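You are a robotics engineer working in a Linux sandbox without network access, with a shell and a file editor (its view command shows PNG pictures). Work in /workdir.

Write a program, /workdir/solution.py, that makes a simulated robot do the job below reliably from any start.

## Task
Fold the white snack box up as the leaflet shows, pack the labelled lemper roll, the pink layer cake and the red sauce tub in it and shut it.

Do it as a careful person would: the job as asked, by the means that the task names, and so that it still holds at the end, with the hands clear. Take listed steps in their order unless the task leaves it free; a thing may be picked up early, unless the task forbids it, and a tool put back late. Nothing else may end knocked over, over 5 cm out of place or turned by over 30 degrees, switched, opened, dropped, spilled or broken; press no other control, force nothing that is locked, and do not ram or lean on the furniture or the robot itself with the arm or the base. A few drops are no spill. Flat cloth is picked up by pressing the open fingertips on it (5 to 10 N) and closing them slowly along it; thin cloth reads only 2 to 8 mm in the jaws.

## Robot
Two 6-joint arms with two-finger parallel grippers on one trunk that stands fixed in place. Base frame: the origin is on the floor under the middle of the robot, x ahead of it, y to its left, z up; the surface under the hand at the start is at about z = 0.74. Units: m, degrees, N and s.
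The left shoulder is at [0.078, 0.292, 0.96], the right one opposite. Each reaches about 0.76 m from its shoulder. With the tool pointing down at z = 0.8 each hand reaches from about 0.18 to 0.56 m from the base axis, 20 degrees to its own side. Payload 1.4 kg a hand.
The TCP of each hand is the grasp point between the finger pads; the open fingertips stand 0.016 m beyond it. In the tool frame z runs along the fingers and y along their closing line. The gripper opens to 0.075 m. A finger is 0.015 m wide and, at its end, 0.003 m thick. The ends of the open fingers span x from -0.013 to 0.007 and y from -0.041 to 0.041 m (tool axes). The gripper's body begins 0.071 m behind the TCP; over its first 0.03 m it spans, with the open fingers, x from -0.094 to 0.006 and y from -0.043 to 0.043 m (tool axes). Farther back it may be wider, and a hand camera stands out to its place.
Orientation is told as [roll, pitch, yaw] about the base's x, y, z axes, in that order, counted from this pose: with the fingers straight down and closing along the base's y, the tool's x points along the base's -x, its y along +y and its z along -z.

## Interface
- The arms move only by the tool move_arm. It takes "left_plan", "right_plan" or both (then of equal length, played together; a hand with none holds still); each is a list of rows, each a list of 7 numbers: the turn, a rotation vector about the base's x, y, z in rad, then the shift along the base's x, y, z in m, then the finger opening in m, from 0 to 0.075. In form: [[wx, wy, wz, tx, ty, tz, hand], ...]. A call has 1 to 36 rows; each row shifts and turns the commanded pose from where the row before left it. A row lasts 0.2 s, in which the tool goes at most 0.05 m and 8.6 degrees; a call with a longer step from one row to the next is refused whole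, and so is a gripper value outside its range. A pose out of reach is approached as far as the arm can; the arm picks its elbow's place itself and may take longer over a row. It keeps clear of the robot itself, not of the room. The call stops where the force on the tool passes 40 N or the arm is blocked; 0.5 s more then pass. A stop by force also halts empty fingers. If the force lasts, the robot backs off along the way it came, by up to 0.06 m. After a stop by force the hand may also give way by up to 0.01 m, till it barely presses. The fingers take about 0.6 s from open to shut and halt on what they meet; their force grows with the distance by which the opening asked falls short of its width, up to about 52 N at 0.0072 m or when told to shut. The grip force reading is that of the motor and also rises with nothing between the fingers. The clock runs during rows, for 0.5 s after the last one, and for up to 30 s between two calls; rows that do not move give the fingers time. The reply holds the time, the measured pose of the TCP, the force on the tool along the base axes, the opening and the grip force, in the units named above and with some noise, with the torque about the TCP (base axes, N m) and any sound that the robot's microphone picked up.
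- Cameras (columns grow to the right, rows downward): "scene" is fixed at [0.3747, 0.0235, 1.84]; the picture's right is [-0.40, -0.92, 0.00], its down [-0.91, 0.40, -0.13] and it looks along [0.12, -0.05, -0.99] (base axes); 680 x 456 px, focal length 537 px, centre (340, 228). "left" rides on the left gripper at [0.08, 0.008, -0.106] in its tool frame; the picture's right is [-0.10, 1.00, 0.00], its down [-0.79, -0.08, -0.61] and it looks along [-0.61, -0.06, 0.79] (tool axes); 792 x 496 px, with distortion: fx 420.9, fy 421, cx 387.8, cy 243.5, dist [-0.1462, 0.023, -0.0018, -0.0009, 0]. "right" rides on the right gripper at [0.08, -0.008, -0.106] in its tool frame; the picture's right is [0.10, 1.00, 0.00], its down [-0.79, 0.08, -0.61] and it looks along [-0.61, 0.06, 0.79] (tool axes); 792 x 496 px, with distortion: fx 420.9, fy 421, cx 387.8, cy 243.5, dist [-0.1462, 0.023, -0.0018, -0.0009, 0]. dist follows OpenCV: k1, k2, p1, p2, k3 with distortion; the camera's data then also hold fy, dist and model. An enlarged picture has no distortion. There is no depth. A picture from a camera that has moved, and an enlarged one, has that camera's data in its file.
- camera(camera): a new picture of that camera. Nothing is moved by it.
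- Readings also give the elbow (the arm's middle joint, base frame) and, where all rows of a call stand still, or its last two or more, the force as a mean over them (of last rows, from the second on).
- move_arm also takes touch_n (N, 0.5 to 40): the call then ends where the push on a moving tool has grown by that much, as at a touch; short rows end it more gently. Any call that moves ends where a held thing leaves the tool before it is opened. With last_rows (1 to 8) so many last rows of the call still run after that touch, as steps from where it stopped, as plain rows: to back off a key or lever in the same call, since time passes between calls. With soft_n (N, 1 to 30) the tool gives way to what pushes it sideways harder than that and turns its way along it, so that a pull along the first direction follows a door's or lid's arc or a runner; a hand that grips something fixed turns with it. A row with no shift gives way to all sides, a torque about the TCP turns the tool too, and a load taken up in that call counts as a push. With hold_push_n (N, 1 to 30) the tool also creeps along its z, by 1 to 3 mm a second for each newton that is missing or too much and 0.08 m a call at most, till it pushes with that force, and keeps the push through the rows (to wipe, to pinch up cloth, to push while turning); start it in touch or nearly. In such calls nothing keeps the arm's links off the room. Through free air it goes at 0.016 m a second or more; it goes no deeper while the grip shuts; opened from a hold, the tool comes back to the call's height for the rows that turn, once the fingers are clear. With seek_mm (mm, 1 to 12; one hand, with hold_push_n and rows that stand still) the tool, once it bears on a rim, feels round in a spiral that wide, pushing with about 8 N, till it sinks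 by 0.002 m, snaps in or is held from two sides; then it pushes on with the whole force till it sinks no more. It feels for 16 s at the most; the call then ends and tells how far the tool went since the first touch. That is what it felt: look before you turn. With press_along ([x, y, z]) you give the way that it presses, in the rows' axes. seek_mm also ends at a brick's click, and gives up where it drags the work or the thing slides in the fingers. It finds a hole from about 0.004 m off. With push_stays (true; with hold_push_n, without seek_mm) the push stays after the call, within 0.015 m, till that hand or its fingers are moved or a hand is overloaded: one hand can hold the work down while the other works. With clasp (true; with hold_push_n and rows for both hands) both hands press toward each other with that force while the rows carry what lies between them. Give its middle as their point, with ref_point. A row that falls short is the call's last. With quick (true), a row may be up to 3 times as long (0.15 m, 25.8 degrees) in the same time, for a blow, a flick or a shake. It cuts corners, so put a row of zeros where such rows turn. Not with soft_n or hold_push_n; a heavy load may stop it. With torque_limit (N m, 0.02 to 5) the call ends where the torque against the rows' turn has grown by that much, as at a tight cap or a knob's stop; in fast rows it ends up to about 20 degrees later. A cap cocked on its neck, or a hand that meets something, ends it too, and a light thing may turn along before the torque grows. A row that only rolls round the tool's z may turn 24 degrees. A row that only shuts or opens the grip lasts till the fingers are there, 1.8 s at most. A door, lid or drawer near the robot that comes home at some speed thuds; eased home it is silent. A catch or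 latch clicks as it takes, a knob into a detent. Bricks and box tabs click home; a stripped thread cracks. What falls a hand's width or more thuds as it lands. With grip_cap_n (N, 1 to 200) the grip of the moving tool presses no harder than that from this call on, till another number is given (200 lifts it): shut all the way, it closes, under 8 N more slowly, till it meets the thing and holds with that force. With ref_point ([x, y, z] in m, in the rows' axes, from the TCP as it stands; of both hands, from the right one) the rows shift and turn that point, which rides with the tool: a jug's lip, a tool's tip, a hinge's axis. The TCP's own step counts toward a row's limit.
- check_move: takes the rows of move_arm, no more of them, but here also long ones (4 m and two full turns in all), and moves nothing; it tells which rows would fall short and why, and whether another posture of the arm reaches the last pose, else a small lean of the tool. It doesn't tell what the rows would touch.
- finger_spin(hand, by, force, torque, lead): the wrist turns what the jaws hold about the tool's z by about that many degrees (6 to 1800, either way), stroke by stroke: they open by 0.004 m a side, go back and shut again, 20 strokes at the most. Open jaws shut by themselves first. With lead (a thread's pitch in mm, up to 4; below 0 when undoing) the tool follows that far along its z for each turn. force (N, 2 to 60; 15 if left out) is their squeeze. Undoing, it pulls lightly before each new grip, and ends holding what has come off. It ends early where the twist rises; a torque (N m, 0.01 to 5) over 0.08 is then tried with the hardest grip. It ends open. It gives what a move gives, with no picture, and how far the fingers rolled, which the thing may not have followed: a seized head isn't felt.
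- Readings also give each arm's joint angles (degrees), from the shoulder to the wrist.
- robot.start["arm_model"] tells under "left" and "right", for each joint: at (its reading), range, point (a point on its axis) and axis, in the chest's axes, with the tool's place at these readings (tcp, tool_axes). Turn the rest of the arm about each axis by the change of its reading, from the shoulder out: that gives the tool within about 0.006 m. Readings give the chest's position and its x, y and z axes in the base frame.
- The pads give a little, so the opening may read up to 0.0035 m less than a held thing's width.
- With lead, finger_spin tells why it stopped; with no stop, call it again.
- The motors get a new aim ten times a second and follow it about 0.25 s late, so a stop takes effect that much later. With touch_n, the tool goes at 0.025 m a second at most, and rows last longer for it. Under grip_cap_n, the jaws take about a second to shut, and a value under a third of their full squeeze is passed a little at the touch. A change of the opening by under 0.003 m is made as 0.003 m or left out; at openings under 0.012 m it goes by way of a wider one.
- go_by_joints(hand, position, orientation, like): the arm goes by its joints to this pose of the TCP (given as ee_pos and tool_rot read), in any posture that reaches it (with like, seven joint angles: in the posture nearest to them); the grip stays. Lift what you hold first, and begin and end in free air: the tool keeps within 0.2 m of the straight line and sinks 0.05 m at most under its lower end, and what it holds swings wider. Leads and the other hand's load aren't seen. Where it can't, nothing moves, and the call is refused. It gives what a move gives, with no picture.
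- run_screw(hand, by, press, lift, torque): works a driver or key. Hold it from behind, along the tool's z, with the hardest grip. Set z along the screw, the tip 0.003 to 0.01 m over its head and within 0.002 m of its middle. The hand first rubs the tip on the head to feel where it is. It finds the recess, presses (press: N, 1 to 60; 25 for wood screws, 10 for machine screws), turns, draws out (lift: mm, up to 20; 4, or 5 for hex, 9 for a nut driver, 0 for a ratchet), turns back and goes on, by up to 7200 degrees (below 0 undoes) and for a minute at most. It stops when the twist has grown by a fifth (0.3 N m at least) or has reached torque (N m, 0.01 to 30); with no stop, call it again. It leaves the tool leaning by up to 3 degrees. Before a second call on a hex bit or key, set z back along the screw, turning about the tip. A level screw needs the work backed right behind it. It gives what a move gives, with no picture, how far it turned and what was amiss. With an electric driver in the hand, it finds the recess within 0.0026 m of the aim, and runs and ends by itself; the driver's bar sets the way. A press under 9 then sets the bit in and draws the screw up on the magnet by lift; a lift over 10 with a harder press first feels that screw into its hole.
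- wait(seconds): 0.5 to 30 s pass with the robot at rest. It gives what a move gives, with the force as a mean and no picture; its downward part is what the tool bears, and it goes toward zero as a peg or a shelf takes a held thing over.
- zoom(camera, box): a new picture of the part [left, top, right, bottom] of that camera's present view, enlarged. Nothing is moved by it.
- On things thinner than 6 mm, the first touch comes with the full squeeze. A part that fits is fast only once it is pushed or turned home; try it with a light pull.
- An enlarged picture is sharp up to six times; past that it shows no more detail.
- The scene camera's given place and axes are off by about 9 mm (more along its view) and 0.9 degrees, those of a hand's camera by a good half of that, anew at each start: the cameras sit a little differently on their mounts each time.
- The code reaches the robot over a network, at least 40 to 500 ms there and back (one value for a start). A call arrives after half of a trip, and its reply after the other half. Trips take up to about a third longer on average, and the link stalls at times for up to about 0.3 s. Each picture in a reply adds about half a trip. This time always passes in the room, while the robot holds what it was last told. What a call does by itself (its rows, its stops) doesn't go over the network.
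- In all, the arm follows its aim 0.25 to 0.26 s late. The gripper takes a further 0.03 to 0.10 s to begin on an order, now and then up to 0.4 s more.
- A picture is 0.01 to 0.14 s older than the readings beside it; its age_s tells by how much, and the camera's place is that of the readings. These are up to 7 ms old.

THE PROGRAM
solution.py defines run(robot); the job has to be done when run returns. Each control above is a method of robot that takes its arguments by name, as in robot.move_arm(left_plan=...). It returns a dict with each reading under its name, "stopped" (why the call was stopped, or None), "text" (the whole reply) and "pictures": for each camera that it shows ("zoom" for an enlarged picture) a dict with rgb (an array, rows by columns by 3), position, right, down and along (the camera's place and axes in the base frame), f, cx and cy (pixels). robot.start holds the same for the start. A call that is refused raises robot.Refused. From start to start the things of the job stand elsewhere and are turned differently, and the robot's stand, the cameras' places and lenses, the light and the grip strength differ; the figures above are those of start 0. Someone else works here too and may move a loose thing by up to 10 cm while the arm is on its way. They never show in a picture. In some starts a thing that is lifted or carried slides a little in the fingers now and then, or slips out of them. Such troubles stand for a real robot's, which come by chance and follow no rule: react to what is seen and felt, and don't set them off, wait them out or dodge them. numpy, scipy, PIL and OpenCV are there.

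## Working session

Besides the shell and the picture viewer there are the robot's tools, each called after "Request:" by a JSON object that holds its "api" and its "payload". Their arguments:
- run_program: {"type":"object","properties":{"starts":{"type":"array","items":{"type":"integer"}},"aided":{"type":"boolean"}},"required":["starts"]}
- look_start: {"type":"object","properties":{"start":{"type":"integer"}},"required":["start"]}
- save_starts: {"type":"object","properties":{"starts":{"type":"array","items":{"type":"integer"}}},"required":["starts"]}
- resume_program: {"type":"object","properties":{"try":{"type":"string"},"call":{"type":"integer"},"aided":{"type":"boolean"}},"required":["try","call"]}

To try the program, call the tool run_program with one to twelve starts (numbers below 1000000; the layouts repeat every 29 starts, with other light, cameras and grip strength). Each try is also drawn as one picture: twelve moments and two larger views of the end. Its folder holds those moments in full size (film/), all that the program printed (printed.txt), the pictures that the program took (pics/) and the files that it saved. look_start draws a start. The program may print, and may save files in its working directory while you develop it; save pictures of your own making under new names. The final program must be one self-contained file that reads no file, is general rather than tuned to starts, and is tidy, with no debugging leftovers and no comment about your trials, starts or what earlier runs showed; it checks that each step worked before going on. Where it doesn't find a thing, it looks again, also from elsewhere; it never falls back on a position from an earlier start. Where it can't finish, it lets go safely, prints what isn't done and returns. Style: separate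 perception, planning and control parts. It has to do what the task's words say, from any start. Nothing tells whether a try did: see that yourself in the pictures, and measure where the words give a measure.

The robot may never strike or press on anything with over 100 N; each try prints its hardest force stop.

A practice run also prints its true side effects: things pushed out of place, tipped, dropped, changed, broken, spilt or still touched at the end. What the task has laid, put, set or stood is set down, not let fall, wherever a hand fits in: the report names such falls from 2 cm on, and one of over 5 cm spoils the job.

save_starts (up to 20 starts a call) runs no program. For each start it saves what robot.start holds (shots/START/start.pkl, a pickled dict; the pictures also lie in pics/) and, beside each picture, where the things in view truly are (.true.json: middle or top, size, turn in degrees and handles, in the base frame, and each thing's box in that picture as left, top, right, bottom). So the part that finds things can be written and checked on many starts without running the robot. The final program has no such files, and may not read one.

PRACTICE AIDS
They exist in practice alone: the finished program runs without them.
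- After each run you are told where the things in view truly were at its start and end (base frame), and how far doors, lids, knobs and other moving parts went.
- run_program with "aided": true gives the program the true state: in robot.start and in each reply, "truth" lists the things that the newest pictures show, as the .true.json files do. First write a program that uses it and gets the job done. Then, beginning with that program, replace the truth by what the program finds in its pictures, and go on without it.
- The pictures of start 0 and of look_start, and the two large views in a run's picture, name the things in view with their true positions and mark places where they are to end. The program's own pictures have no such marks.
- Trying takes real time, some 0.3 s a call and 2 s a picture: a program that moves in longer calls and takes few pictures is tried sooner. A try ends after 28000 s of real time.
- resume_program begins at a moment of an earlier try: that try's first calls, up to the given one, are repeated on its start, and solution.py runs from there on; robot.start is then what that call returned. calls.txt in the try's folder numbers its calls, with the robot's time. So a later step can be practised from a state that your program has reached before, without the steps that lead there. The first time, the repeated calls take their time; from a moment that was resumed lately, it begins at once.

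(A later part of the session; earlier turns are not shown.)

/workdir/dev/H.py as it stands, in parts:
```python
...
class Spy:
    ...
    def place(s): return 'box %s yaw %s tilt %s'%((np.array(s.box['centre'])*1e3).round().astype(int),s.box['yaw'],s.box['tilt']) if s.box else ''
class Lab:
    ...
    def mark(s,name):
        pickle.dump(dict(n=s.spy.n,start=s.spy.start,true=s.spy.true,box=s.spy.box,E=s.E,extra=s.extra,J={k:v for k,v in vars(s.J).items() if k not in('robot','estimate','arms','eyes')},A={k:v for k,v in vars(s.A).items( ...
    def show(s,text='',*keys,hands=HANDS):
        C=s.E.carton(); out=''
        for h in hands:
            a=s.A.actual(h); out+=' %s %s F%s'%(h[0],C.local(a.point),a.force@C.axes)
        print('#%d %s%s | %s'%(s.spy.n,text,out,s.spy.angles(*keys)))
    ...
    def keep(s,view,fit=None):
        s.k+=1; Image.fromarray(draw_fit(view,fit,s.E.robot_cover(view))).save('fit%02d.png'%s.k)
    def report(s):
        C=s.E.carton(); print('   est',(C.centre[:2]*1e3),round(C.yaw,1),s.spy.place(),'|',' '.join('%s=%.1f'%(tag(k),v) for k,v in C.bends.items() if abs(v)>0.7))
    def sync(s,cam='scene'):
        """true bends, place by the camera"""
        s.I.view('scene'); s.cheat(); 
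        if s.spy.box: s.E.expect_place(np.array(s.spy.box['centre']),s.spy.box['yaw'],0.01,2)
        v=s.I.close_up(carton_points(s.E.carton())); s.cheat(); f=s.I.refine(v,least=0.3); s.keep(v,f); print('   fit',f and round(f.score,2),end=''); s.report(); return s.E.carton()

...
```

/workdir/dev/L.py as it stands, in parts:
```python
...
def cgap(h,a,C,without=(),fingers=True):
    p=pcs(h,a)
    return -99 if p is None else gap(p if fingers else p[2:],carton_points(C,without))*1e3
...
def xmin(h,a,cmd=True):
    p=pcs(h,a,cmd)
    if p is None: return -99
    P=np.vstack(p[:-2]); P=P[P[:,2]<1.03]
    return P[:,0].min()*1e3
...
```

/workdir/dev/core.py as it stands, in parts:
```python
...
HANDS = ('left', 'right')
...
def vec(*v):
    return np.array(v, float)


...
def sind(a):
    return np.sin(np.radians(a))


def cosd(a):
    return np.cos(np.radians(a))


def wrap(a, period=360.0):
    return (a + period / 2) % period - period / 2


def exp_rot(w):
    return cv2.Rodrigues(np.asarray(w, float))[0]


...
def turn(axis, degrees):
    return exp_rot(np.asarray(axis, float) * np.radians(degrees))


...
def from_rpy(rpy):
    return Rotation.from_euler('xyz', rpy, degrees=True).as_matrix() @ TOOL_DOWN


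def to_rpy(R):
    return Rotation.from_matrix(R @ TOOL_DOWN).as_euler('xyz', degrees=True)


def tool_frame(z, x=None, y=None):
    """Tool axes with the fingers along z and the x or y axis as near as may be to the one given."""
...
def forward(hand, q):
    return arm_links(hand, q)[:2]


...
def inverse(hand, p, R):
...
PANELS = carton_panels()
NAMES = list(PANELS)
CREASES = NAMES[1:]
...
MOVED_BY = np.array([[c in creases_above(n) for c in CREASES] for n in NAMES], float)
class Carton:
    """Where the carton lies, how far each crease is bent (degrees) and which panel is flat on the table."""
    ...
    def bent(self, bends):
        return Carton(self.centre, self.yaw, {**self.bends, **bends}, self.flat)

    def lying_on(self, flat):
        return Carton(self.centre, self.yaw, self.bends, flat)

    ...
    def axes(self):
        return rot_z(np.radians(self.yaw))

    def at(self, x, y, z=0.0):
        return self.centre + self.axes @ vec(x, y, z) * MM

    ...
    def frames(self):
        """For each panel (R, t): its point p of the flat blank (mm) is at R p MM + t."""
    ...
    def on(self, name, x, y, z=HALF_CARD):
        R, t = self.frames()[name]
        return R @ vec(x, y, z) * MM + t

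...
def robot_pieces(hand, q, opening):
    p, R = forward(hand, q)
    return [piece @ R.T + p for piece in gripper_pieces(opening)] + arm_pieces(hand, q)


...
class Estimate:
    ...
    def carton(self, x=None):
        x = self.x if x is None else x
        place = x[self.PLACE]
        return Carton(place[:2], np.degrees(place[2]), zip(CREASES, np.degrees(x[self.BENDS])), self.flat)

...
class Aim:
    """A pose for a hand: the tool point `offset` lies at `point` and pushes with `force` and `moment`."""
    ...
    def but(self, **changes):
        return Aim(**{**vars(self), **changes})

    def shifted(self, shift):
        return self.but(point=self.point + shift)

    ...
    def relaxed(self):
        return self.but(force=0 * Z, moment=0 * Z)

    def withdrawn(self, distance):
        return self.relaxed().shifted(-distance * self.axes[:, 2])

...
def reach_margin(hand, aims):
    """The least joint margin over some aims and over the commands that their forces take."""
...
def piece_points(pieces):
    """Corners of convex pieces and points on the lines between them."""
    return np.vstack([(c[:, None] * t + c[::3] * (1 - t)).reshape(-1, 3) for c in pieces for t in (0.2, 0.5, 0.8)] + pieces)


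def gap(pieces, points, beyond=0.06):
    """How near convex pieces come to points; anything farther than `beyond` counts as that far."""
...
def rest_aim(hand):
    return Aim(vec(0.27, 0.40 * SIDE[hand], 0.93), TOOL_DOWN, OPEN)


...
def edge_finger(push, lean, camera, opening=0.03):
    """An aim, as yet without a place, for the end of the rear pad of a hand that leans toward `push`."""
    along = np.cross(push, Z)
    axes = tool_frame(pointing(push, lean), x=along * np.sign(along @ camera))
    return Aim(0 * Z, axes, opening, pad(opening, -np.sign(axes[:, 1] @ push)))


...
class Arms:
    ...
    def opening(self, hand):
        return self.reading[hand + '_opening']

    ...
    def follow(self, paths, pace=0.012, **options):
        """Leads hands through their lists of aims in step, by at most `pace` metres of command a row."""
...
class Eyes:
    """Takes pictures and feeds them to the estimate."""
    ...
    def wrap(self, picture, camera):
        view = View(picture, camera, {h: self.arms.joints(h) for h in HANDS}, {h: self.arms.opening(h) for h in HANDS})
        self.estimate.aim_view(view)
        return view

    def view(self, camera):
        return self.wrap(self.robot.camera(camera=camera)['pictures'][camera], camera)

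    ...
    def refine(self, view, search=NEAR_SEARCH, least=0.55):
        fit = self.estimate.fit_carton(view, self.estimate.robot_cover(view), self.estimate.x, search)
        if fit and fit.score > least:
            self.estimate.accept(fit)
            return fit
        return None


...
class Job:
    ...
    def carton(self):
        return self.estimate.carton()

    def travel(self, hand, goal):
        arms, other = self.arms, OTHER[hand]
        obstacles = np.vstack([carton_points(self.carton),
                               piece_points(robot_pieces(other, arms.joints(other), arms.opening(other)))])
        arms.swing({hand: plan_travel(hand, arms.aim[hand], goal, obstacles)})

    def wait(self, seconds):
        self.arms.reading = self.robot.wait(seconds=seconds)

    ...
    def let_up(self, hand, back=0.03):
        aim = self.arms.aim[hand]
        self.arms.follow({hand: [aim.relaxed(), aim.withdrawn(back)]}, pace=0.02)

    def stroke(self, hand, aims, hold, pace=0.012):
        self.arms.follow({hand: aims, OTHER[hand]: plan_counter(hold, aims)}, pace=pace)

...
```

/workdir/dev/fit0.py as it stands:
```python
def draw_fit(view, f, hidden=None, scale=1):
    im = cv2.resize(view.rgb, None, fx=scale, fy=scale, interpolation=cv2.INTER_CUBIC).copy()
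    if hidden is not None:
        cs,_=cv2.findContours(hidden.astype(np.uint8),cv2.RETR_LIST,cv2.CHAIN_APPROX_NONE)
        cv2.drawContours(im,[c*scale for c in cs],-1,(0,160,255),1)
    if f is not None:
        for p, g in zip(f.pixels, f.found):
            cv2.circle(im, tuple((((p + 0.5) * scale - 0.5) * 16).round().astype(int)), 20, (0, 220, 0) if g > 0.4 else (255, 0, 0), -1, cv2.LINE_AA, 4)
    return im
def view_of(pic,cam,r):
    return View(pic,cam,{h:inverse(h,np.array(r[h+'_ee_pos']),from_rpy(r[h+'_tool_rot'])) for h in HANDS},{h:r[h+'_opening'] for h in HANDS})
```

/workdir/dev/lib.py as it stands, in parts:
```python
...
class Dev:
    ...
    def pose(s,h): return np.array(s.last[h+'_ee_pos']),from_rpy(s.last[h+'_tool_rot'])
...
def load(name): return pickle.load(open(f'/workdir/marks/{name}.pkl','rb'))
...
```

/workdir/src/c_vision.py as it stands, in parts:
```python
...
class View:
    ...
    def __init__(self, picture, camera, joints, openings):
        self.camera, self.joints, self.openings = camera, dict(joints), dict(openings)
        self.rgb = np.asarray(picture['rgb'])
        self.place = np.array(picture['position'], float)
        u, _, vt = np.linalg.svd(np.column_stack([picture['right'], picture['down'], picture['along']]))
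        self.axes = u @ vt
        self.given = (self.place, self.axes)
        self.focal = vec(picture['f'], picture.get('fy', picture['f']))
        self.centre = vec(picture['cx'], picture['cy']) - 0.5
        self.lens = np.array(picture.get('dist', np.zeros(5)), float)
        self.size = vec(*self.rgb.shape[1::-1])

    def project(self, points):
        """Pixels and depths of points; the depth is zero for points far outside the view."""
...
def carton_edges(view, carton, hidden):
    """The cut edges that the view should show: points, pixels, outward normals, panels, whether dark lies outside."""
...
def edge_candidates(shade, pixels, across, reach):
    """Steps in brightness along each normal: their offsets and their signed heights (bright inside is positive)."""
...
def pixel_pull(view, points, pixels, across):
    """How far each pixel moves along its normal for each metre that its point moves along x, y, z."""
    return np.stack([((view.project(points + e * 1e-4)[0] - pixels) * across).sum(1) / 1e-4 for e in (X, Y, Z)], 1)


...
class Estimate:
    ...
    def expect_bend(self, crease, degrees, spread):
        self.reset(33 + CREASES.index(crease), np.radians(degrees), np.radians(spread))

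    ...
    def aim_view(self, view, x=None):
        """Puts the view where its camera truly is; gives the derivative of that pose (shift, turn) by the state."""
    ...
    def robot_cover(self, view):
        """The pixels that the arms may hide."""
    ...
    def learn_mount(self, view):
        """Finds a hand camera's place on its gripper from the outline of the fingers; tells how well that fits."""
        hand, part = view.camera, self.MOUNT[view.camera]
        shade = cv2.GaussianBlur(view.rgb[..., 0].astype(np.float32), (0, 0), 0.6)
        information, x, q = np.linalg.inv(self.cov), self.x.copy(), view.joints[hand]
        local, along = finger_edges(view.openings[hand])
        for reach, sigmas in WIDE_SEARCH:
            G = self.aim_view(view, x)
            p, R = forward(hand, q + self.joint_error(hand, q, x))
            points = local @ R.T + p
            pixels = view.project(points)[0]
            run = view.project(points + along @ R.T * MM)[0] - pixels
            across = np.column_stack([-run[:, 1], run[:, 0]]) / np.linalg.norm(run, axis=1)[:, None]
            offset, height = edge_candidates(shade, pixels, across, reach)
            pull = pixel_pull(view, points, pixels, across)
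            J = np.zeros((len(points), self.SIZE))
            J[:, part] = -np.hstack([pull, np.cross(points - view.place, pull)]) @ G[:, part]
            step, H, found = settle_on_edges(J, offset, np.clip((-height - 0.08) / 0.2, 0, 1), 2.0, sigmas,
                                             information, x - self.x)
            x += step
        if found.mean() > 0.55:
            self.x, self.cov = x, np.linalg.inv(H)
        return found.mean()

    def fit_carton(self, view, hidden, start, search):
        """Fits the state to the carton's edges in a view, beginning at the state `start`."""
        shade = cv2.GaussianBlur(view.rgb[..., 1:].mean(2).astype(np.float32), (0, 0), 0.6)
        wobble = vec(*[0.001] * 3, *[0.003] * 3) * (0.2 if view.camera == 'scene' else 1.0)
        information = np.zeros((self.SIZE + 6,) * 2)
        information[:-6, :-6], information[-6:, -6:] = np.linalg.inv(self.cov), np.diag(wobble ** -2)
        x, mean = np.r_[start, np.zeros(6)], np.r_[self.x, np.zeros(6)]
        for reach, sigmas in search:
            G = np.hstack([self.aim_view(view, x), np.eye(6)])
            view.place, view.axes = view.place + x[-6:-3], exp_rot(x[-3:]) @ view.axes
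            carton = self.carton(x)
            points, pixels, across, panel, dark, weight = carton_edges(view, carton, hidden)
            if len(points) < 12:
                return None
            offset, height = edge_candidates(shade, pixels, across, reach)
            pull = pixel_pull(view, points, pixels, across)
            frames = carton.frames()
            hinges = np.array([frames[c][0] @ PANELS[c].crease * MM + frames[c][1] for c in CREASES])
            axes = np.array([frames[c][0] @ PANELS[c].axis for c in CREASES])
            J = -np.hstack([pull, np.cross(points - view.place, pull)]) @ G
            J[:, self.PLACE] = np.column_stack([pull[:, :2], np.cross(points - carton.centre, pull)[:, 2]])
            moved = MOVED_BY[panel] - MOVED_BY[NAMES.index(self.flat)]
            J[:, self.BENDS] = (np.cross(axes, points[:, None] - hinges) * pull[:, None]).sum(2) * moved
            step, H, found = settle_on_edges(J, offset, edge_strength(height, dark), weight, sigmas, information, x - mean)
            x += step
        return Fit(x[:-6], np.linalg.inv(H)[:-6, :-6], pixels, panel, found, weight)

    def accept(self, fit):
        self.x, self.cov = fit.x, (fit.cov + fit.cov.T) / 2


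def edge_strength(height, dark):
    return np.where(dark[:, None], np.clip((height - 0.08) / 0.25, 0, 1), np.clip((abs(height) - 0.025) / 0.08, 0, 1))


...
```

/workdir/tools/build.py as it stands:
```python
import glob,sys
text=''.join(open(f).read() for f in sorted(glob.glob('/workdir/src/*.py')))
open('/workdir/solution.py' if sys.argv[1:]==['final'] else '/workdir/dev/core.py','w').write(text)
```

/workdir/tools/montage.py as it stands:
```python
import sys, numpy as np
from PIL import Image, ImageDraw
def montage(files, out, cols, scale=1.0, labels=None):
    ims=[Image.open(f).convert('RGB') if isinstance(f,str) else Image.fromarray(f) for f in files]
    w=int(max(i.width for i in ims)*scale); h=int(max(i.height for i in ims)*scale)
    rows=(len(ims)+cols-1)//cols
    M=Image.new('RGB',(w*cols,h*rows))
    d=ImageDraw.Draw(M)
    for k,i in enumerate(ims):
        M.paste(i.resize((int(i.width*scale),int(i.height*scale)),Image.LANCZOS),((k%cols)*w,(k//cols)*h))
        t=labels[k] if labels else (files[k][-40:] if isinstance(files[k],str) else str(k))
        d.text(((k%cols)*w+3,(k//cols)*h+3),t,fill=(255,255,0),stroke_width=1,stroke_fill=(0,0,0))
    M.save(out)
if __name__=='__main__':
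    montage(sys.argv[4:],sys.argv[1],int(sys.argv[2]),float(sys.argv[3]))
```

```bash
cd /workdir; cat >> dev/fit0.py <<'EOF'
def pinch(D,name,x,y,slant,cam,opening=0.0,tilt=0):
    """tips at (x,y) of a panel, pointing at its crease, slanted in its plane (+: toward -axis..)"""
    R,o=D.frames()[name]; p=PANELS[name]; side=X if abs(p.away[1]) else Y
    return Aim(D.on(name,x,y),tool_frame(R@turn(p.axis,tilt)@(-p.away*cosd(slant)-side*sind(slant)),x=cam*(R@side)),opening)
def between(A,B,t): return Carton(A.centre+(B.centre-A.centre)*t,A.yaw+wrap(B.yaw-A.yaw)*t,{k:v+(B.bends[k]-v)*t for k,v in A.bends.items()},A.flat)
EOF
cat > /tmp/t1.py <<'EOF'
import sys; sys.path.insert(0,'/workdir/dev')
from L import *
for x,slant in ((40,28),(45,35)):
  K=[Carton(p[:2],p[2]).bent({'back':p[3]}) for p in ((0.45,0.02,172,35),(0.46,0,195,90),(0.49,-0.03,225,143),(0.44,0,250,110),(0.40,0,270,85))]
  print([ '%d/%d'%(reach_margin('right',[a]),xmin('right',a)) for A,B in zip(K,K[1:]) for a in [pinch(between(A,B,t),'flap',x,260,slant,1) for t in (0,0.5,1)]])
  a=pinch(K[-1],'flap',x,260,slant,1).withdrawn(0.06); print(reach_margin('right',[a]))
C=Carton((0.46,-0.004),179).lying_on('back')
print([round(reach_margin('left',[pinch(C.bent({'back':t}),'front',45,-84,sl,1)])) for sl in (20,30) for t in (45,60,70,80)])
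K=[Carton(p[:2],p[2]).bent({'front':p[3]}) for p in ((0.46,0,179,45),(0.45,0.01,170,90),(0.45,0.03,162,145),(0.45,0.02,172,90))]
print([ '%d/%d'%(reach_margin('left',[a]),xmin('left',a)) for A,B in zip(K,K[1:]) for a in [pinch(between(A,B,t),'front',45,-84,28,1) for t in (0,0.5,1)]])
print(cgap('left',pinch(K[2],'front',45,-84,28,1),K[2].bent({'back':35}),without=('base','front')))
EOF
python3 /tmp/t1.py
```

```text
['24/203', '58/259', '43/270', '43/270', '40/253', '33/196', '33/196', '58/240', '58/315', '58/315', '39/376', '3/435']
-99.0
['16/191', '49/244', '54/256', '54/256', '54/245', '35/176', '35/176', '53/220', '64/317', '64/317', '47/375', '13/434']
-5.2071613883511105
[53, 68, 57, 42, 43, 57, 70, 55]
['39/250', '49/252', '60/248', '60/248', '51/242', '28/236', '28/236', '51/242', '58/245']
6.534593351962159
```

```bash
cd /workdir; cat > solution.py <<'EOF'
import sys; sys.path.insert(0,'/workdir/dev')
from H import *
def run(robot):
    L=Lab(robot,'tilted'); A,E,I,J=L.A,L.E,L.I,L.J; C=E.carton(); ex,ey=C.axes[:,0],C.axes[:,1]; K=('back','front','lid','flap'); h='left'
    D=C.lying_on('back'); t0=8
    first=pinch(D.bent({'back':t0+4}),'front',45,-92,28,1,0.04,-35)
    A.follow({h:[first.withdrawn(0.05)]},pace=0.03); A.follow({h:[first]}); L.show('around',*K,hands=[h])
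    A.follow({h:[pinch(D.bent({'back':45}),'front',45,-84,28,1,0.012)]}); L.show('up',*K,hands=[h])
    A.follow({h:[A.aim[h].but(opening=0.0)]},grip_cap_n=25)
    A.follow({h:[pinch(D.bent({'back':t}),'front',45,-84,28,1) for t in (55,65)]},pace=0.02); L.show('65',*K,hands=[h])
    A.follow({h:[pinch(D.bent({'back':t}),'front',45,-84,28,1) for t in (55,45)]},pace=0.03)
    J.let_up('right'); J.travel('right',rest_aim('right')); I.view('scene')
    def pressed(a,at,f): return a.but(force=-f*Z,moment=np.cross(at-a.point,-f*Z))
    KK=[Carton(p[:2],p[2]).bent({'front':p[3]}) for p in ((*C.centre[:2],C.yaw,45),(0.45,0.01,170,90),(0.45,0.03,162,143),(0.45,0.02,172,90))]
    def way(a,b,n,f): return [pressed(pinch(D,'front',45,-84,28,1),D.at(0,40),f) for D in [between(a,b,t) for t in np.linspace(0,1,n+1)[1:]]]
    A.follow({h:way(KK[0],KK[0],1,4)+way(KK[0],KK[1],3,3)+way(KK[1],KK[2],3,3.5)},pace=0.02); L.show('over',*K,hands=[h]); print(L.spy.place())
    J.wait(30); J.wait(30); L.show('held',*K,hands=[h])
    A.follow({h:way(KK[2],KK[3],3,0.5)},pace=0.03)
    A.follow({h:[A.aim[h].but(opening=0.04)]}); J.let_up(h,0.09); J.travel(h,rest_aim(h)); C=L.sync(); L.mark('frontup2')
    h='right'; t0=C.bends['back']
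    first=pinch(C,'flap',40,262,28,1,0.06,-max(0,38-t0))
    J.travel(h,first.withdrawn(0.06)); v=I.view(h); f=I.refine(v); L.keep(v,f); I.view('scene'); L.report()
    A.follow({h:[first,pinch(C.bent({'back':max(t0,38)}),'flap',40,260,28,1,0.012)]}); A.follow({h:[A.aim[h].but(opening=0.0)]},grip_cap_n=25); L.show('pinched',*K,hands=[h]); print(A.opening(h),L.spy.place())
    KK=[C.bent({'back':max(t0,38)})]+[Carton(p[:2],p[2],C.bends).bent({'back':p[3]}) for p in ((0.46,0,195,90),(0.49,-0.03,225,146),(0.44,0,235,110),(0.42,0,235,90))]
    def way(a,b,n,f): return [pressed(pinch(D,'flap',40,260,28,1),D.at(0,-20),f) for D in [between(a,b,t) for t in np.linspace(0,1,n+1)[1:]]]
    for a in way(KK[0],KK[1],3,2.0)+way(KK[1],KK[2],3,3): A.follow({h:[a]},pace=0.025); L.show('fold',*K,hands=[h]); print('     ',L.spy.place())
    J.wait(30); L.show('held',*K,hands=[h]); L.mark('backheld')
    A.follow({h:way(KK[2],KK[3],2,1)+way(KK[3],KK[4],1,0)},pace=0.03)
    A.follow({h:[A.aim[h].but(opening=0.06)]}); A.follow({h:[A.aim[h].shifted(0.04*Z+0.06*KK[4].axes[:,0])]},pace=0.03); J.travel(h,rest_aim(h)); L.sync(); L.mark('backup')
EOF
python3 tools/build.py
```

```text
(no output)
```

Request:
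{"api": "resume_program", "payload": {"try": "runs/033_start28", "call": 36, "aided": true}}

```text
start 28: the program crashed; ended at 64 s after 0 calls; force stops 0; side effects: sb box back is still touched; picture: runs/036_start28/film.png
truly, at the start (base frame, m): white snack box middle [0.458, -0.008, 0.741], turned 179.0 degrees; labelled lemper roll middle [0.538, 0.311, 0.757], turned -80.0 degrees; white snack box inside top [0.458, -0.012, 0.743], turned 179.0 degrees; pink layer cake middle [0.326, 0.187, 0.751], turned 53.0 degrees; red sauce tub middle [0.518, -0.384, 0.753], turned -85.0 degrees; white snack box right lid wing middle [0.343, -0.192, 0.741], turned to 0.0 degrees (shut 90.0, open 0.0); white snack box right back ear middle [0.334, -0.097, 0.741], turned to 0.0 degrees (shut 90.0, open 0.0); white snack box lid middle [0.454, -0.194, 0.741], turned to -0.0 degrees (shut 90.0, open 0.0); white snack box back wall middle [0.456, -0.102, 0.741], turned to -0.0 degrees (shut 90.0, open 0.0); white snack box tuck flap middle [0.452, -0.283, 0.741], turned to -0.0 degrees (shut 90.0, open 0.0); white snack box right front ear middle [0.338, 0.088, 0.741], turned to -0.0 degrees (shut 90.0, open 0.0); white snack box right outer wall middle [0.327, -0.005, 0.741], turned to 0.0 degrees (shut 90.0, open 0.0); white snack box right wall top middle [0.292, -0.004, 0.741], turned to 0.0 degrees (shut 90.0, open 0.0); white snack box right inner wall middle [0.256, -0.003, 0.741], turned to 0.0 degrees (shut 90.0, open 0.0); white snack box left lid wing middle [0.565, -0.197, 0.741], turned to 0.0 degrees (shut 90.0, open 0.0); white snack box front wall middle [0.461, 0.086, 0.741], turned to 0.0 degrees (shut 90.0, open 0.0)
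truly, at the end (base frame, m): white snack box middle [0.458, -0.007, 0.75], turned 179.0 degrees; labelled lemper roll middle [0.538, 0.311, 0.757], turned -80.0 degrees; white snack box inside top [0.458, -0.012, 0.751], turned 179.0 degrees; pink layer cake middle [0.326, 0.187, 0.751], turned 53.0 degrees; red sauce tub middle [0.518, -0.384, 0.753], turned -85.0 degrees; white snack box back wall middle [0.456, -0.101, 0.741], turned to 8.2 degrees (shut 90.0, open 0.0); white snack box right back ear middle [0.334, -0.097, 0.742], turned to 0.0 degrees (shut 90.0, open 0.0); white snack box lid middle [0.454, -0.193, 0.742], turned to 0.3 degrees (shut 90.0, open 0.0); white snack box right lid wing middle [0.343, -0.192, 0.742], turned to 0.1 degrees (shut 90.0, open 0.0); white snack box front wall middle [0.46, 0.085, 0.764], turned to 0.5 degrees (shut 90.0, open 0.0); white snack box right outer wall middle [0.327, -0.005, 0.751], turned to 1.6 degrees (shut 90.0, open 0.0); white snack box left back ear middle [0.579, -0.102, 0.742], turned to 0.0 degrees (shut 90.0, open 0.0); white snack box right front ear middle [0.338, 0.087, 0.764], turned to -0.0 degrees (shut 90.0, open 0.0); white snack box right wall top middle [0.291, -0.004, 0.752], turned to -0.0 degrees (shut 90.0, open 0.0); white snack box left lid wing middle [0.566, -0.196, 0.742], turned to 0.0 degrees (shut 90.0, open 0.0); white snack box tuck flap middle [0.453, -0.282, 0.742], turned to -0.0 degrees (shut 90.0, open 0.0)
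truly, parts that move: white snack box right lid wing turns from 90 (shut) to 0 (open) degrees: 0 at the start, 0 to 0.1 on the way, 0.1 at the end; white snack box right back ear turns from 90 (shut) to 0 (open) degrees: 0 at the start, 0 to 0 on the way, 0 at the end; white snack box lid turns from 90 (shut) to 0 (open) degrees: -0 at the start, -0 to 0.3 on the way, 0.3 at the end; white snack box back wall turns from 90 (shut) to 0 (open) degrees: -0 at the start, -0 to 41.5 on the way, 8.2 at the end; white snack box tuck flap turns from 90 (shut) to 0 (open) degrees: -0 at the start, -0 to -0 on the way, -0 at the end; white snack box right front ear turns from 90 (shut) to 0 (open) degrees: -0 at the start, -0 to -0 on the way, -0 at the end; white snack box right outer wall turns from 90 (shut) to 0 (open) degrees: 0 at the start, 0 to 2.3 on the way, 1.6 at the end; white snack box right wall top turns from 90 (shut) to 0 (open) degrees: 0 at the start, 0 to 0 on the way, -0 at the end
Traceback (most recent call last):
  File "solution.py", line 7, in run
    A.follow({h:[first.withdrawn(0.05)]},pace=0.03); A.follow({h:[first]}); L.show('around',*K,hands=[h])
    ~~~~~~~~^^^^^^^^^^^^^^^^^^^^^^^^^^^^^^^^^^^^^^^
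  File "/workdir/dev/core.py", line 900, in follow
    self.command_for(hand, stations[hand][i + 1])) for hand in paths}
    ~~~~~~~~~~~~~~~~^^^^^^^^^^^^^^^^^^^^^^^^^^^^^
  File "/workdir/dev/core.py", line 890, in command_for
    raise Setback('a pose is out of reach of the %s hand' % hand)
core.Setback: a pose is out of reach of the left hand
```

```bash
cd /workdir; cat > tools/dry.py <<'EOF'
"""dry run of solution.py: a robot that only follows its commands; reports reach / body / arm clashes"""
import sys,pickle,re,os,subprocess,runpy
subprocess.run([sys.executable,'/workdir/tools/build.py']); sys.path.insert(0,'/workdir/dev')
import H; from H import *
src=open('/workdir/solution.py').read(); m=re.search(r"Lab\(robot,'(\w+)'",src)
class Fake:
    class Refused(Exception): pass
    def __init__(s):
        if m:
            k=pickle.load(open(f'/workdir/marks/{m.group(1)}.pkl','rb')); s.first=k['start']; s.start=dict(k['A']['reading']); s.pose={h:forward(h,k['A']['command'][h]) for h in HANDS}
        else:
            s.first=s.start=pickle.load(open('/workdir/shots/%s/start.pkl'%(sys.argv[1:] or [28])[0],'rb')); s.pose={h:(np.array(s.start[h+'_ee_pos']),from_rpy(s.start[h+'_tool_rot'])) for h in HANDS}
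        s.r={k:v for k,v in s.start.items() if k!='truth'}; s.start.pop('truth',None); s.n=0; s.rows=0
    def move_arm(s,**k):
        s.n+=1; worst=[9,9]; n=max(len(k.get(h+'_plan',())) for h in HANDS); s.rows+=n
        for i in range(n):
            for h in HANDS:
                if h+'_plan' in k:
                    r=np.array(k[h+'_plan'][i]); assert np.linalg.norm(r[3:6])<0.05 and np.linalg.norm(r[:3])<np.radians(8.6) and 0<=r[6]<=0.075,(h,r)
                    s.pose[h]=(s.pose[h][0]+r[3:6],exp_rot(r[:3])@s.pose[h][1]); s.r[h+'_opening']=max(r[6],0.0024)
            if i%2==0 or i==n-1:
                P={h:robot_pieces(h,inverse(h,*s.pose[h]),s.r[h+'_opening']) for h in HANDS}
                V=np.vstack([p for h in HANDS for p in P[h][:10]]); worst[0]=min(worst[0],V[V[:,2]<1.03][:,0].min()); worst[1]=min(worst[1],gap(P['left'],piece_points(P['right']),0.03))
        if worst[0]<0.18 or worst[1]<0.015:
            import traceback; ln=[f.lineno for f in traceback.extract_stack() if f.filename.endswith('solution.py')]
            print('!! line',ln,'xmin %.0f arms %.0f'%(worst[0]*1e3,worst[1]*1e3),file=sys.stderr)
        for h in HANDS: s.r[h+'_ee_pos']=s.pose[h][0]; s.r[h+'_tool_rot']=to_rpy(s.pose[h][1])
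        s.r.update(stopped=None,text=''); return dict(s.r)
    def wait(s,**k): return dict(s.r,text='')
    def camera(s,camera): return {'pictures':s.first['pictures']}
    def zoom(s,**k): return {'pictures':{'zoom':s.first['pictures']['scene']}}
H.Lab.mark=lambda s,n:None; H.Lab.keep=lambda *a:None; H.Lab.sync=lambda s:s.E.carton(); Eyes.refine=lambda *a,**k:None
os.chdir('/tmp'); f=Fake(); so=sys.stdout
if 'v' not in sys.argv: sys.stdout=open('/dev/null','w')
runpy.run_path('/workdir/solution.py')['run'](f); print('dry ok',f.n,'calls',f.rows,'rows',file=so)
EOF
sed -i 's/28,1,0.04,-35)/28,1,0.04,35)/; s/0.06,-max(0,38-t0))/0.06,max(0,38-t0))/' solution.py
sed -i "s/J.travel(h,rest_aim(h)); C=L.sync(); L.mark('frontup2')/J.travel(h,rest_aim(h)); E.expect_place(KK[3].centre,KK[3].yaw,0.01,2); E.expect_bend('back',30,5); C=L.sync(); L.mark('frontup2')/" solution.py
python3 tools/dry.py 2>&1 | tail
```

```text
!! line [22] xmin 161 arms 30
!! line [23] xmin 171 arms 30
dry ok 26 calls 166 rows
```

```bash
cd /workdir; sed -i 's/(0.45,0.02,172,90)/(0.46,0.02,183,90)/' solution.py; python3 tools/dry.py 2>&1 | tail
```

```text
!! line [22] xmin 172 arms 30
dry ok 26 calls 164 rows
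```

Request:
{"api": "resume_program", "payload": {"try": "runs/033_start28", "call": 36, "aided": true}}

```text
start 28: the program ran to its end; ended at 211 s after 36 calls; force stops 0; side effects: sb cake on the floor; picture: runs/037_start28/film.png
truly, at the start (base frame, m): white snack box middle [0.458, -0.008, 0.741], turned 179.0 degrees; labelled lemper roll middle [0.538, 0.311, 0.757], turned -80.0 degrees; white snack box inside top [0.458, -0.012, 0.743], turned 179.0 degrees; pink layer cake middle [0.326, 0.187, 0.751], turned 53.0 degrees; red sauce tub middle [0.518, -0.384, 0.753], turned -85.0 degrees; white snack box right lid wing middle [0.343, -0.192, 0.741], turned to 0.0 degrees (shut 90.0, open 0.0); white snack box right back ear middle [0.334, -0.097, 0.741], turned to 0.0 degrees (shut 90.0, open 0.0); white snack box lid middle [0.454, -0.194, 0.741], turned to -0.0 degrees (shut 90.0, open 0.0); white snack box back wall middle [0.456, -0.102, 0.741], turned to -0.0 degrees (shut 90.0, open 0.0); white snack box tuck flap middle [0.452, -0.283, 0.741], turned to -0.0 degrees (shut 90.0, open 0.0); white snack box right front ear middle [0.338, 0.088, 0.741], turned to -0.0 degrees (shut 90.0, open 0.0); white snack box right outer wall middle [0.327, -0.005, 0.741], turned to 0.0 degrees (shut 90.0, open 0.0); white snack box right wall top middle [0.292, -0.004, 0.741], turned to 0.0 degrees (shut 90.0, open 0.0); white snack box right inner wall middle [0.256, -0.003, 0.741], turned to 0.0 degrees (shut 90.0, open 0.0); white snack box left lid wing middle [0.565, -0.197, 0.741], turned to 0.0 degrees (shut 90.0, open 0.0); white snack box front wall middle [0.461, 0.086, 0.741], turned to 0.0 degrees (shut 90.0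, open 0.0)
truly, at the end (base frame, m): white snack box middle [0.303, 0.08, 0.742], turned -126.0 degrees; labelled lemper roll middle [0.466, 0.395, 0.757], turned -98.0 degrees; white snack box inside top [0.306, 0.077, 0.743], turned -126.0 degrees; red sauce tub middle [0.518, -0.384, 0.753], turned -85.0 degrees; white snack box left front ear middle [0.298, 0.233, 0.742], turned to 0.8 degrees (shut 90.0, open 0.0); white snack box left inner wall middle [0.42, 0.244, 0.742], turned to -0.2 degrees (shut 90.0, open 0.0); white snack box left wall top middle [0.4, 0.215, 0.742], turned to -0.3 degrees (shut 90.0, open 0.0); white snack box left outer wall middle [0.379, 0.186, 0.742], turned to 0.3 degrees (shut 90.0, open 0.0); white snack box front wall middle [0.226, 0.134, 0.742], turned to 0.2 degrees (shut 90.0, open 0.0); white snack box right lid wing middle [0.387, -0.117, 0.773], turned to 0.2 degrees (shut 90.0, open 0.0); white snack box left back ear middle [0.448, 0.126, 0.749], turned to 0.3 degrees (shut 90.0, open 0.0); white snack box right back ear middle [0.306, -0.073, 0.749], turned to 0.7 degrees (shut 90.0, open 0.0); white snack box right inner wall middle [0.185, -0.085, 0.743], turned to 0.1 degrees (shut 90.0, open 0.0); white snack box right wall top middle [0.205, -0.056, 0.742], turned to 0.3 degrees (shut 90.0, open 0.0); white snack box right outer wall middle [0.226, -0.027, 0.742], turned to 0.5 degrees (shut 90.0, open 0.0); white snack box right front ear middle [0.156, 0.034, 0.742], turned to -0.1 degrees (shut 90.0, open 0.0)
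truly, parts that move: white snack box right lid wing turns from 90 (shut) to 0 (open) degrees: 0 at the start, 0 to 0.2 on the way, 0.2 at the end; white snack box right back ear turns from 90 (shut) to 0 (open) degrees: 0 at the start, 0 to 0.7 on the way, 0.7 at the end; white snack box lid turns from 90 (shut) to 0 (open) degrees: -0 at the start, -0.1 to 15.6 on the way, 1 at the end; white snack box back wall turns from 90 (shut) to 0 (open) degrees: -0 at the start, -0 to 41 on the way, 14.2 at the end; white snack box tuck flap turns from 90 (shut) to 0 (open) degrees: -0 at the start, -0 to 112.7 on the way, 54.8 at the end; white snack box right front ear turns from 90 (shut) to 0 (open) degrees: -0 at the start, -0.1 to -0 on the way, -0.1 at the end; white snack box right outer wall turns from 90 (shut) to 0 (open) degrees: 0 at the start, -0.3 to 1.6 on the way, 0.5 at the end; white snack box right wall top turns from 90 (shut) to 0 (open) degrees: 0 at the start, 0 to 0.3 on the way, 0.3 at the end
#38 around l [ 46.3 -88.9  34.9] F[-1.1  1.5 -1.6] | back=4.8 front=-0.2 lid=0.3 flap=-0.0?
#39 up l [ 47.1 -42.1 101.5] F[ 0.1 -0.3  0.6] | back=7.8 front=-0.2 lid=0.3 flap=-0.0
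#41 65 l [ 45.2   0.1 135.8] F[-0.4  0.5 -1.1] | back=7.8 front=-0.2 lid=0.3 flap=-0.0
#46 over l [ 49.3 -96.3   6. ] F[-0.3 -0.1 -0.9] | back=10.2 front=-0.0 lid=0.3? flap=-0.0?
box [458  -2 742] yaw 178.0 tilt 0
#48 held l [ 49.8 -94.6   6. ] F[-0.8 -0.3 -1.3] | back=10.2 front=-0.0 lid=0.3? flap=-0.0?
   fit 0.86   est [458.8   0.8] 178.5 box [458  -2 743] yaw 178.0 tilt 1 | back=9.7
MARK frontup2 54
   est [458.3   0.2] 178.4 box [458  -2 743] yaw 178.0 tilt 1 | front=1.0 back=9.0
#59 pinched r [ 40.6 216.9 121.4] F[0.6 0.9 0.7] | back=21.7 front=-0.0? lid=4.3 flap=5.6
0.0024 box [458  18 752] yaw 178.0 tilt 5
#60 fold r [ 22.2 185.1 152.4] F[1.3 1.4 0.7] | back=30.2 front=-0.0? lid=9.7 flap=12.0
      box [458  26 750] yaw -178.0 tilt 4
#61 fold r [ 15.3 132.6 183.5] F[ 1.   0.9 -0.5] | back=36.6 front=-0.0? lid=13.3 flap=15.7
      box [450  50 753] yaw -172.0 tilt 7
#62 fold r [ 18.5  74.1 195.7] F[ 0.8  0.7 -0.9] | back=40.5 front=-0.0? lid=15.0 flap=26.3
      box [435  90 752] yaw -166.0 tilt 7
#63 fold r [ 25.5  27.  182.4] F[ 0.9  0.6 -1. ] | back=41.0 front=3.4 lid=15.6 flap=46.5
      box [402 134 746] yaw -157.0 tilt 4
#64 fold r [ 45.2  -2.6 153.3] F[ 1.1  0.1 -1.5] | back=36.1 front=0.9 lid=14.7 flap=74.0
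      box [350 171 742] yaw -147.0 tilt 0
  NOTE 65 heard: thud
#65 fold r [ 70.  -15.4 102.5] F[ 1.5  0.2 -0.9] | back=21.6 front=0.2 lid=8.6 flap=112.0
      box [277 194 742] yaw -138.0 tilt 0
#66 held r [ 71.  -15.7 101.4] F[ 1.3  0.3 -0.9] | back=21.6 front=0.2 lid=8.0 flap=112.7
MARK backheld 66
   fit 0.73   est [303.3  80.3] -125.1 box [303  80 742] yaw -126.0 tilt 0 | back=14.3 lid=1.1 flap=54.8 fe-=0.8
MARK backup 72
```

```bash
cd /workdir
ls runs/033_start28/*.png
```

```text
runs/033_start28/film.png
runs/033_start28/fit01.png
runs/033_start28/fit02.png
runs/033_start28/fit03.png
```

View /workdir/runs/033_start28/fit02.png

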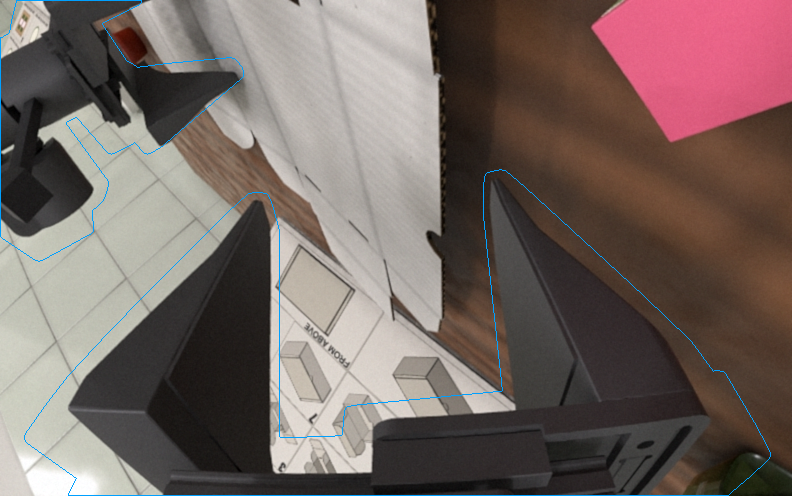

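```bash
cd /workdir; python3 - <<'EOF'
s=open('/workdir/src/c_vision.py').read()
s=s.replace('''        shade = cv2.GaussianBlur(view.rgb[..., 1:].mean(2).astype(np.float32), (0, 0), 0.6)
        wobble''','''        wobble''').replace('''            offset, height = edge_candidates(shade, pixels, across, reach)
            pull = pixel_pull(view, points, pixels, across)
            frames''','''            offset, height = edge_candidates(view.shade, pixels, across, reach)
            pull = pixel_pull(view, points, pixels, across)
            frames''').replace('''        self.size = vec(*self.rgb.shape[1::-1])
''','''        self.size = vec(*self.rgb.shape[1::-1])
        self.shade = cv2.GaussianBlur(self.rgb[..., 1:].mean(2).astype(np.float32), (0, 0), 0.6)
''').replace('''    def accept(self, fit):''','''    def scan_bend(self, view, hidden, crease, angles):
        """For each angle of a crease, how strongly the view shows the edges that would follow from it."""
        self.aim_view(view)
        column, evidence = CREASES.index(crease), []
        moved = MOVED_BY[:, column] != MOVED_BY[NAMES.index(self.flat), column]
        for angle in angles:
            points, pixels, across, panel, dark, weight = carton_edges(view, self.carton().bent({crease: angle}), hidden)
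            own = moved[panel]
            if own.sum() < 4:
                evidence.append(0.0)
                continue
            slack = np.clip(0.0025 * view.focal[0] / np.linalg.norm(points[own] - view.place, axis=1), 1.5, 8)[:, None]
            offset, height = edge_candidates(view.shade, pixels[own], across[own], 16)
            like = (edge_strength(height, dark[own]) * np.exp(-0.5 * (offset / slack) ** 2)).max(1)
            evidence.append(weight[own] @ (like - 0.3))
        return np.array(evidence)

    def accept(self, fit):''')
open('/workdir/src/c_vision.py','w').write(s)
s=open('/workdir/src/f_senses.py').read()
s+='''
    def measure_bend(self, view, crease, low, high):
        """Finds a crease's angle within a range; None where the view doesn't show it."""
        angles = np.arange(low, high + 0.1, 1.0)
        evidence = self.estimate.scan_bend(view, self.estimate.robot_cover(view), crease, angles)
        if evidence.max() < 2:
            return None
        self.estimate.expect_bend(crease, angles[evidence.argmax()], 3)
        self.refine(view, least=0.45)
        return self.estimate.carton().bends[crease]
'''
open('/workdir/src/f_senses.py','w').write(s)
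EOF
cat > solution.py <<'EOF'
import sys; sys.path.insert(0,'/workdir/dev')
from H import *
def run(robot):
    L=Lab(robot,'frontedge'); A,E,I,J=L.A,L.E,L.I,L.J; C=E.carton(); ex,ey=C.axes[:,0],C.axes[:,1]; K=('back','front','lid'); h='left'
    hold=A.aim['right'].but(force=-20*Z); f=edge_finger(ey,15,ex); aims=[]
    for t in (0,7,14,22,30,38,46,54,62):
        D=C.lying_on('back').bent({'back':t}); R,o=D.frames()['base']
        aims.append(f.but(point=D.on('front',35,-126,0),force=R@vec(0,np.interp(t,(30,60),(9,7)),np.interp(t,(0,14,30,60),(0,2.2,2.3,1.9)))))
    J.stroke(h,aims,hold); L.show('lift',*K,hands=[h]); J.wait(2)
    J.stroke(h,[A.aim[h].relaxed(),A.aim[h].relaxed().shifted(-0.09*ey)],hold,pace=0.02); L.show('off',*K,hands=[h])
    D=C.lying_on('back'); SL=20
    def around(t): return pinch(D.bent({'back':t}),'front',45,-92,SL,1,0.05,max(45-t,0))
    A.follow({h:[around(22).withdrawn(0.06)]},pace=0.03); v=I.view(h); E.flat='back'; t0=I.measure_bend(v,'back',0,45) or 22; L.keep(v); L.report(); I.view('scene'); L.show('seen',*K,hands=[h])
    D=E.carton(); A.follow({h:[around(t0).withdrawn(0.04),around(t0)]})
    def grip(D,o=0.0): return pinch(D,'front',45,-72,SL,1,o)
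    A.follow({h:[grip(D.bent({'back':45}),0.012)]}); A.follow({h:[A.aim[h].but(opening=0.0)]},grip_cap_n=25); L.show('pinched',*K,hands=[h]); print(A.opening(h))
    J.let_up('right'); J.travel('right',rest_aim('right')); I.view('scene'); L.mark('frontpinched2')
    def pressed(a,at,f): return a.but(force=-f*Z,moment=np.cross(at-a.point,-f*Z))
    def st(x,y,yaw,b,fr=0,flat='back'): return Carton((x,y),yaw,flat=flat).bent({'back':b,'front':fr})
    def way(a,b,n,f,at=61.5): return [pressed(grip(D),D.at(0,at),f) for D in [between(a,b,t) for t in np.linspace(0,1,n+1)[1:]]]
    S=[st(*D.centre[:2],D.yaw,45),st(0.47,0.02,170,62),st(0.47,0.02,170,100),st(0.47,0.15,152,60),st(0.47,0.15,152,148)]
    for a,b,n,f in ((S[0],S[1],1,1),(S[1],S[2],3,4),(S[2],S[3],1,1),(S[3],S[4],6,5)):
        for aim in way(a,b,n,f): A.follow({h:[aim]},pace=0.02); L.show('fold',*K,hands=[h]); print('     ',L.spy.place())
    J.wait(30); L.show('held',*K,hands=[h]); L.mark('backheld')
    S2=[st(0.46,0.08,160,85),st(0.45,0.03,170,45),st(0.45,0.03,170,0,45,'base'),st(0.45,0.05,170,0,118,'base'),st(0.45,0.03,170,0,90,'base')]
    A.follow({h:way(S[4],S2[0],3,0.5)+way(S2[0],S2[1],2,0)},pace=0.03); I.view('scene'); L.show('back',*K,hands=[h])
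    A.follow({h:way(S2[2],S2[2],1,4,40)+way(S2[2],S2[3],4,3,40)},pace=0.02); I.view('scene'); L.show('front',*K,hands=[h]); J.wait(10)
    A.follow({h:way(S2[3],S2[4],2,2,0)},pace=0.02); I.view('scene'); L.show('front',*K,hands=[h]); L.mark('wallsup')
EOF
python3 tools/dry.py 2>&1 | tail
```

```text
!! line [23] xmin 171 arms 30
!! line [23] xmin 153 arms 30
!! line [26] xmin 165 arms 30
dry ok 22 calls 160 rows
```

```bash
cd /workdir; cat > /tmp/t1.py <<'EOF'
import sys; sys.path.insert(0,'/workdir/dev')
from L import *
def st(x,y,yaw,b,fr=0,flat='back'): return Carton((x,y),yaw,flat=flat).bent({'back':b,'front':fr})
for px,SL in ((45,20),(35,10),(35,0),(-35,10),(-35,20)):
  for name,angs in (('end',(60,100,125,146)),('start',(25,45,62,100))):
    out=[]
    for x in (0.42,0.45,0.48,0.51):
      for y in (-0.04,0,0.04,0.08,0.12,0.16,0.2):
        for yaw in range(130,200,10):
            A=[pinch(st(x,y,yaw,b),'front',px,-72,SL,1,0,max(45-b,0)) for b in angs]
            m=reach_margin('left',A)
            if m>8: xm=min(xmin('left',a) for a in A); out.append((round(min(m/20,(xm-180)/30),2),x,y,yaw,round(m),round(xm)))
    out.sort(reverse=True); print(px,SL,name,out[:3],[o for o in out if o[2]<0.13][:1])
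EOF
python3 /tmp/t1.py
```

```text
45 20 end [(np.float64(0.76), 0.51, 0.2, 160, 15, 230), (np.float64(0.73), 0.51, 0.2, 150, 30, 202), (np.float64(0.73), 0.51, 0.16, 150, 30, 202)] [(np.float64(0.73), 0.51, 0.12, 150, 16, 202)]
45 20 start [(np.float64(2.01), 0.48, 0.16, 170, 40, 263), (np.float64(1.99), 0.51, 0.2, 170, 40, 293), (np.float64(1.99), 0.51, 0.12, 160, 40, 281)] [(np.float64(1.99), 0.51, 0.12, 160, 40, 281)]
35 10 end [(np.float64(0.52), 0.51, 0.2, 150, 10, 218), (np.float64(0.27), 0.48, 0.2, 150, 16, 188), (np.float64(-0.58), 0.48, 0.16, 140, 10, 163)] [(np.float64(-0.58), 0.48, 0.12, 140, 12, 163)]
35 10 start [(np.float64(1.65), 0.42, 0.2, 170, 33, 233), (np.float64(1.55), 0.45, 0.2, 170, 31, 263), (np.float64(1.46), 0.42, 0.16, 170, 29, 233)] [(np.float64(1.38), 0.45, 0.12, 160, 28, 248)]
35 0 end [] []
35 0 start [(np.float64(1.01), 0.42, 0.2, 170, 20, 256), (np.float64(0.83), 0.45, 0.2, 170, 17, 286), (np.float64(0.8), 0.42, 0.2, 180, 16, 277)] [(np.float64(0.78), 0.42, 0.12, 160, 16, 240)]
-35 10 end [(np.float64(-0.79), 0.42, 0.2, 140, 12, 156), (np.float64(-0.79), 0.42, 0.16, 140, 14, 156)] []
-35 10 start [(np.float64(1.28), 0.42, 0.2, 170, 26, 301), (np.float64(1.21), 0.42, 0.16, 160, 24, 284), (np.float64(1.06), 0.45, 0.2, 170, 21, 331)] [(np.float64(0.99), 0.42, 0.12, 160, 20, 284)]
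-35 20 end [(np.float64(1.31), 0.48, 0.2, 150, 26, 241), (np.float64(1.03), 0.45, 0.2, 150, 30, 211), (np.float64(0.97), 0.48, 0.12, 140, 19, 214)] [(np.float64(0.97), 0.48, 0.12, 140, 19, 214)]
-35 20 start [(np.float64(2.0), 0.42, 0.2, 170, 40, 282), (np.float64(1.99), 0.45, 0.16, 160, 40, 296), (np.float64(1.99), 0.42, 0.16, 160, 40, 266)] [(np.float64(1.91), 0.42, 0.08, 150, 38, 254)]
```

```bash
cd /workdir; sed -i "s/'front',45,-92,SL/'front',-40,-92,SL/; s/'front',45,-72,SL/'front',-40,-74,SL/; s/SL=20/SL=25/; s/st(0.47,0.02,170,62),st(0.47,0.02,170,100),st(0.47,0.15,152,60),st(0.47,0.15,152,148)/st(0.45,0.05,160,62),st(0.45,0.05,160,100),st(0.47,0.15,148,60),st(0.47,0.15,148,148)/; s/S2=\[st(0.46,0.08,160,85),st(0.45,0.03,170,45),st(0.45,0.03,170,0,45,'base'),st(0.45,0.05,170,0,118,'base'),st(0.45,0.03,170,0,90,'base')/S2=[st(0.46,0.1,155,85),st(0.44,0.03,160,45),st(0.44,0.03,160,0,45,'base'),st(0.44,0.03,160,0,118,'base'),st(0.44,0.03,160,0,90,'base')/" solution.py; python3 tools/dry.py 2>&1 | tail
```

```text
dry ok 22 calls 153 rows
```

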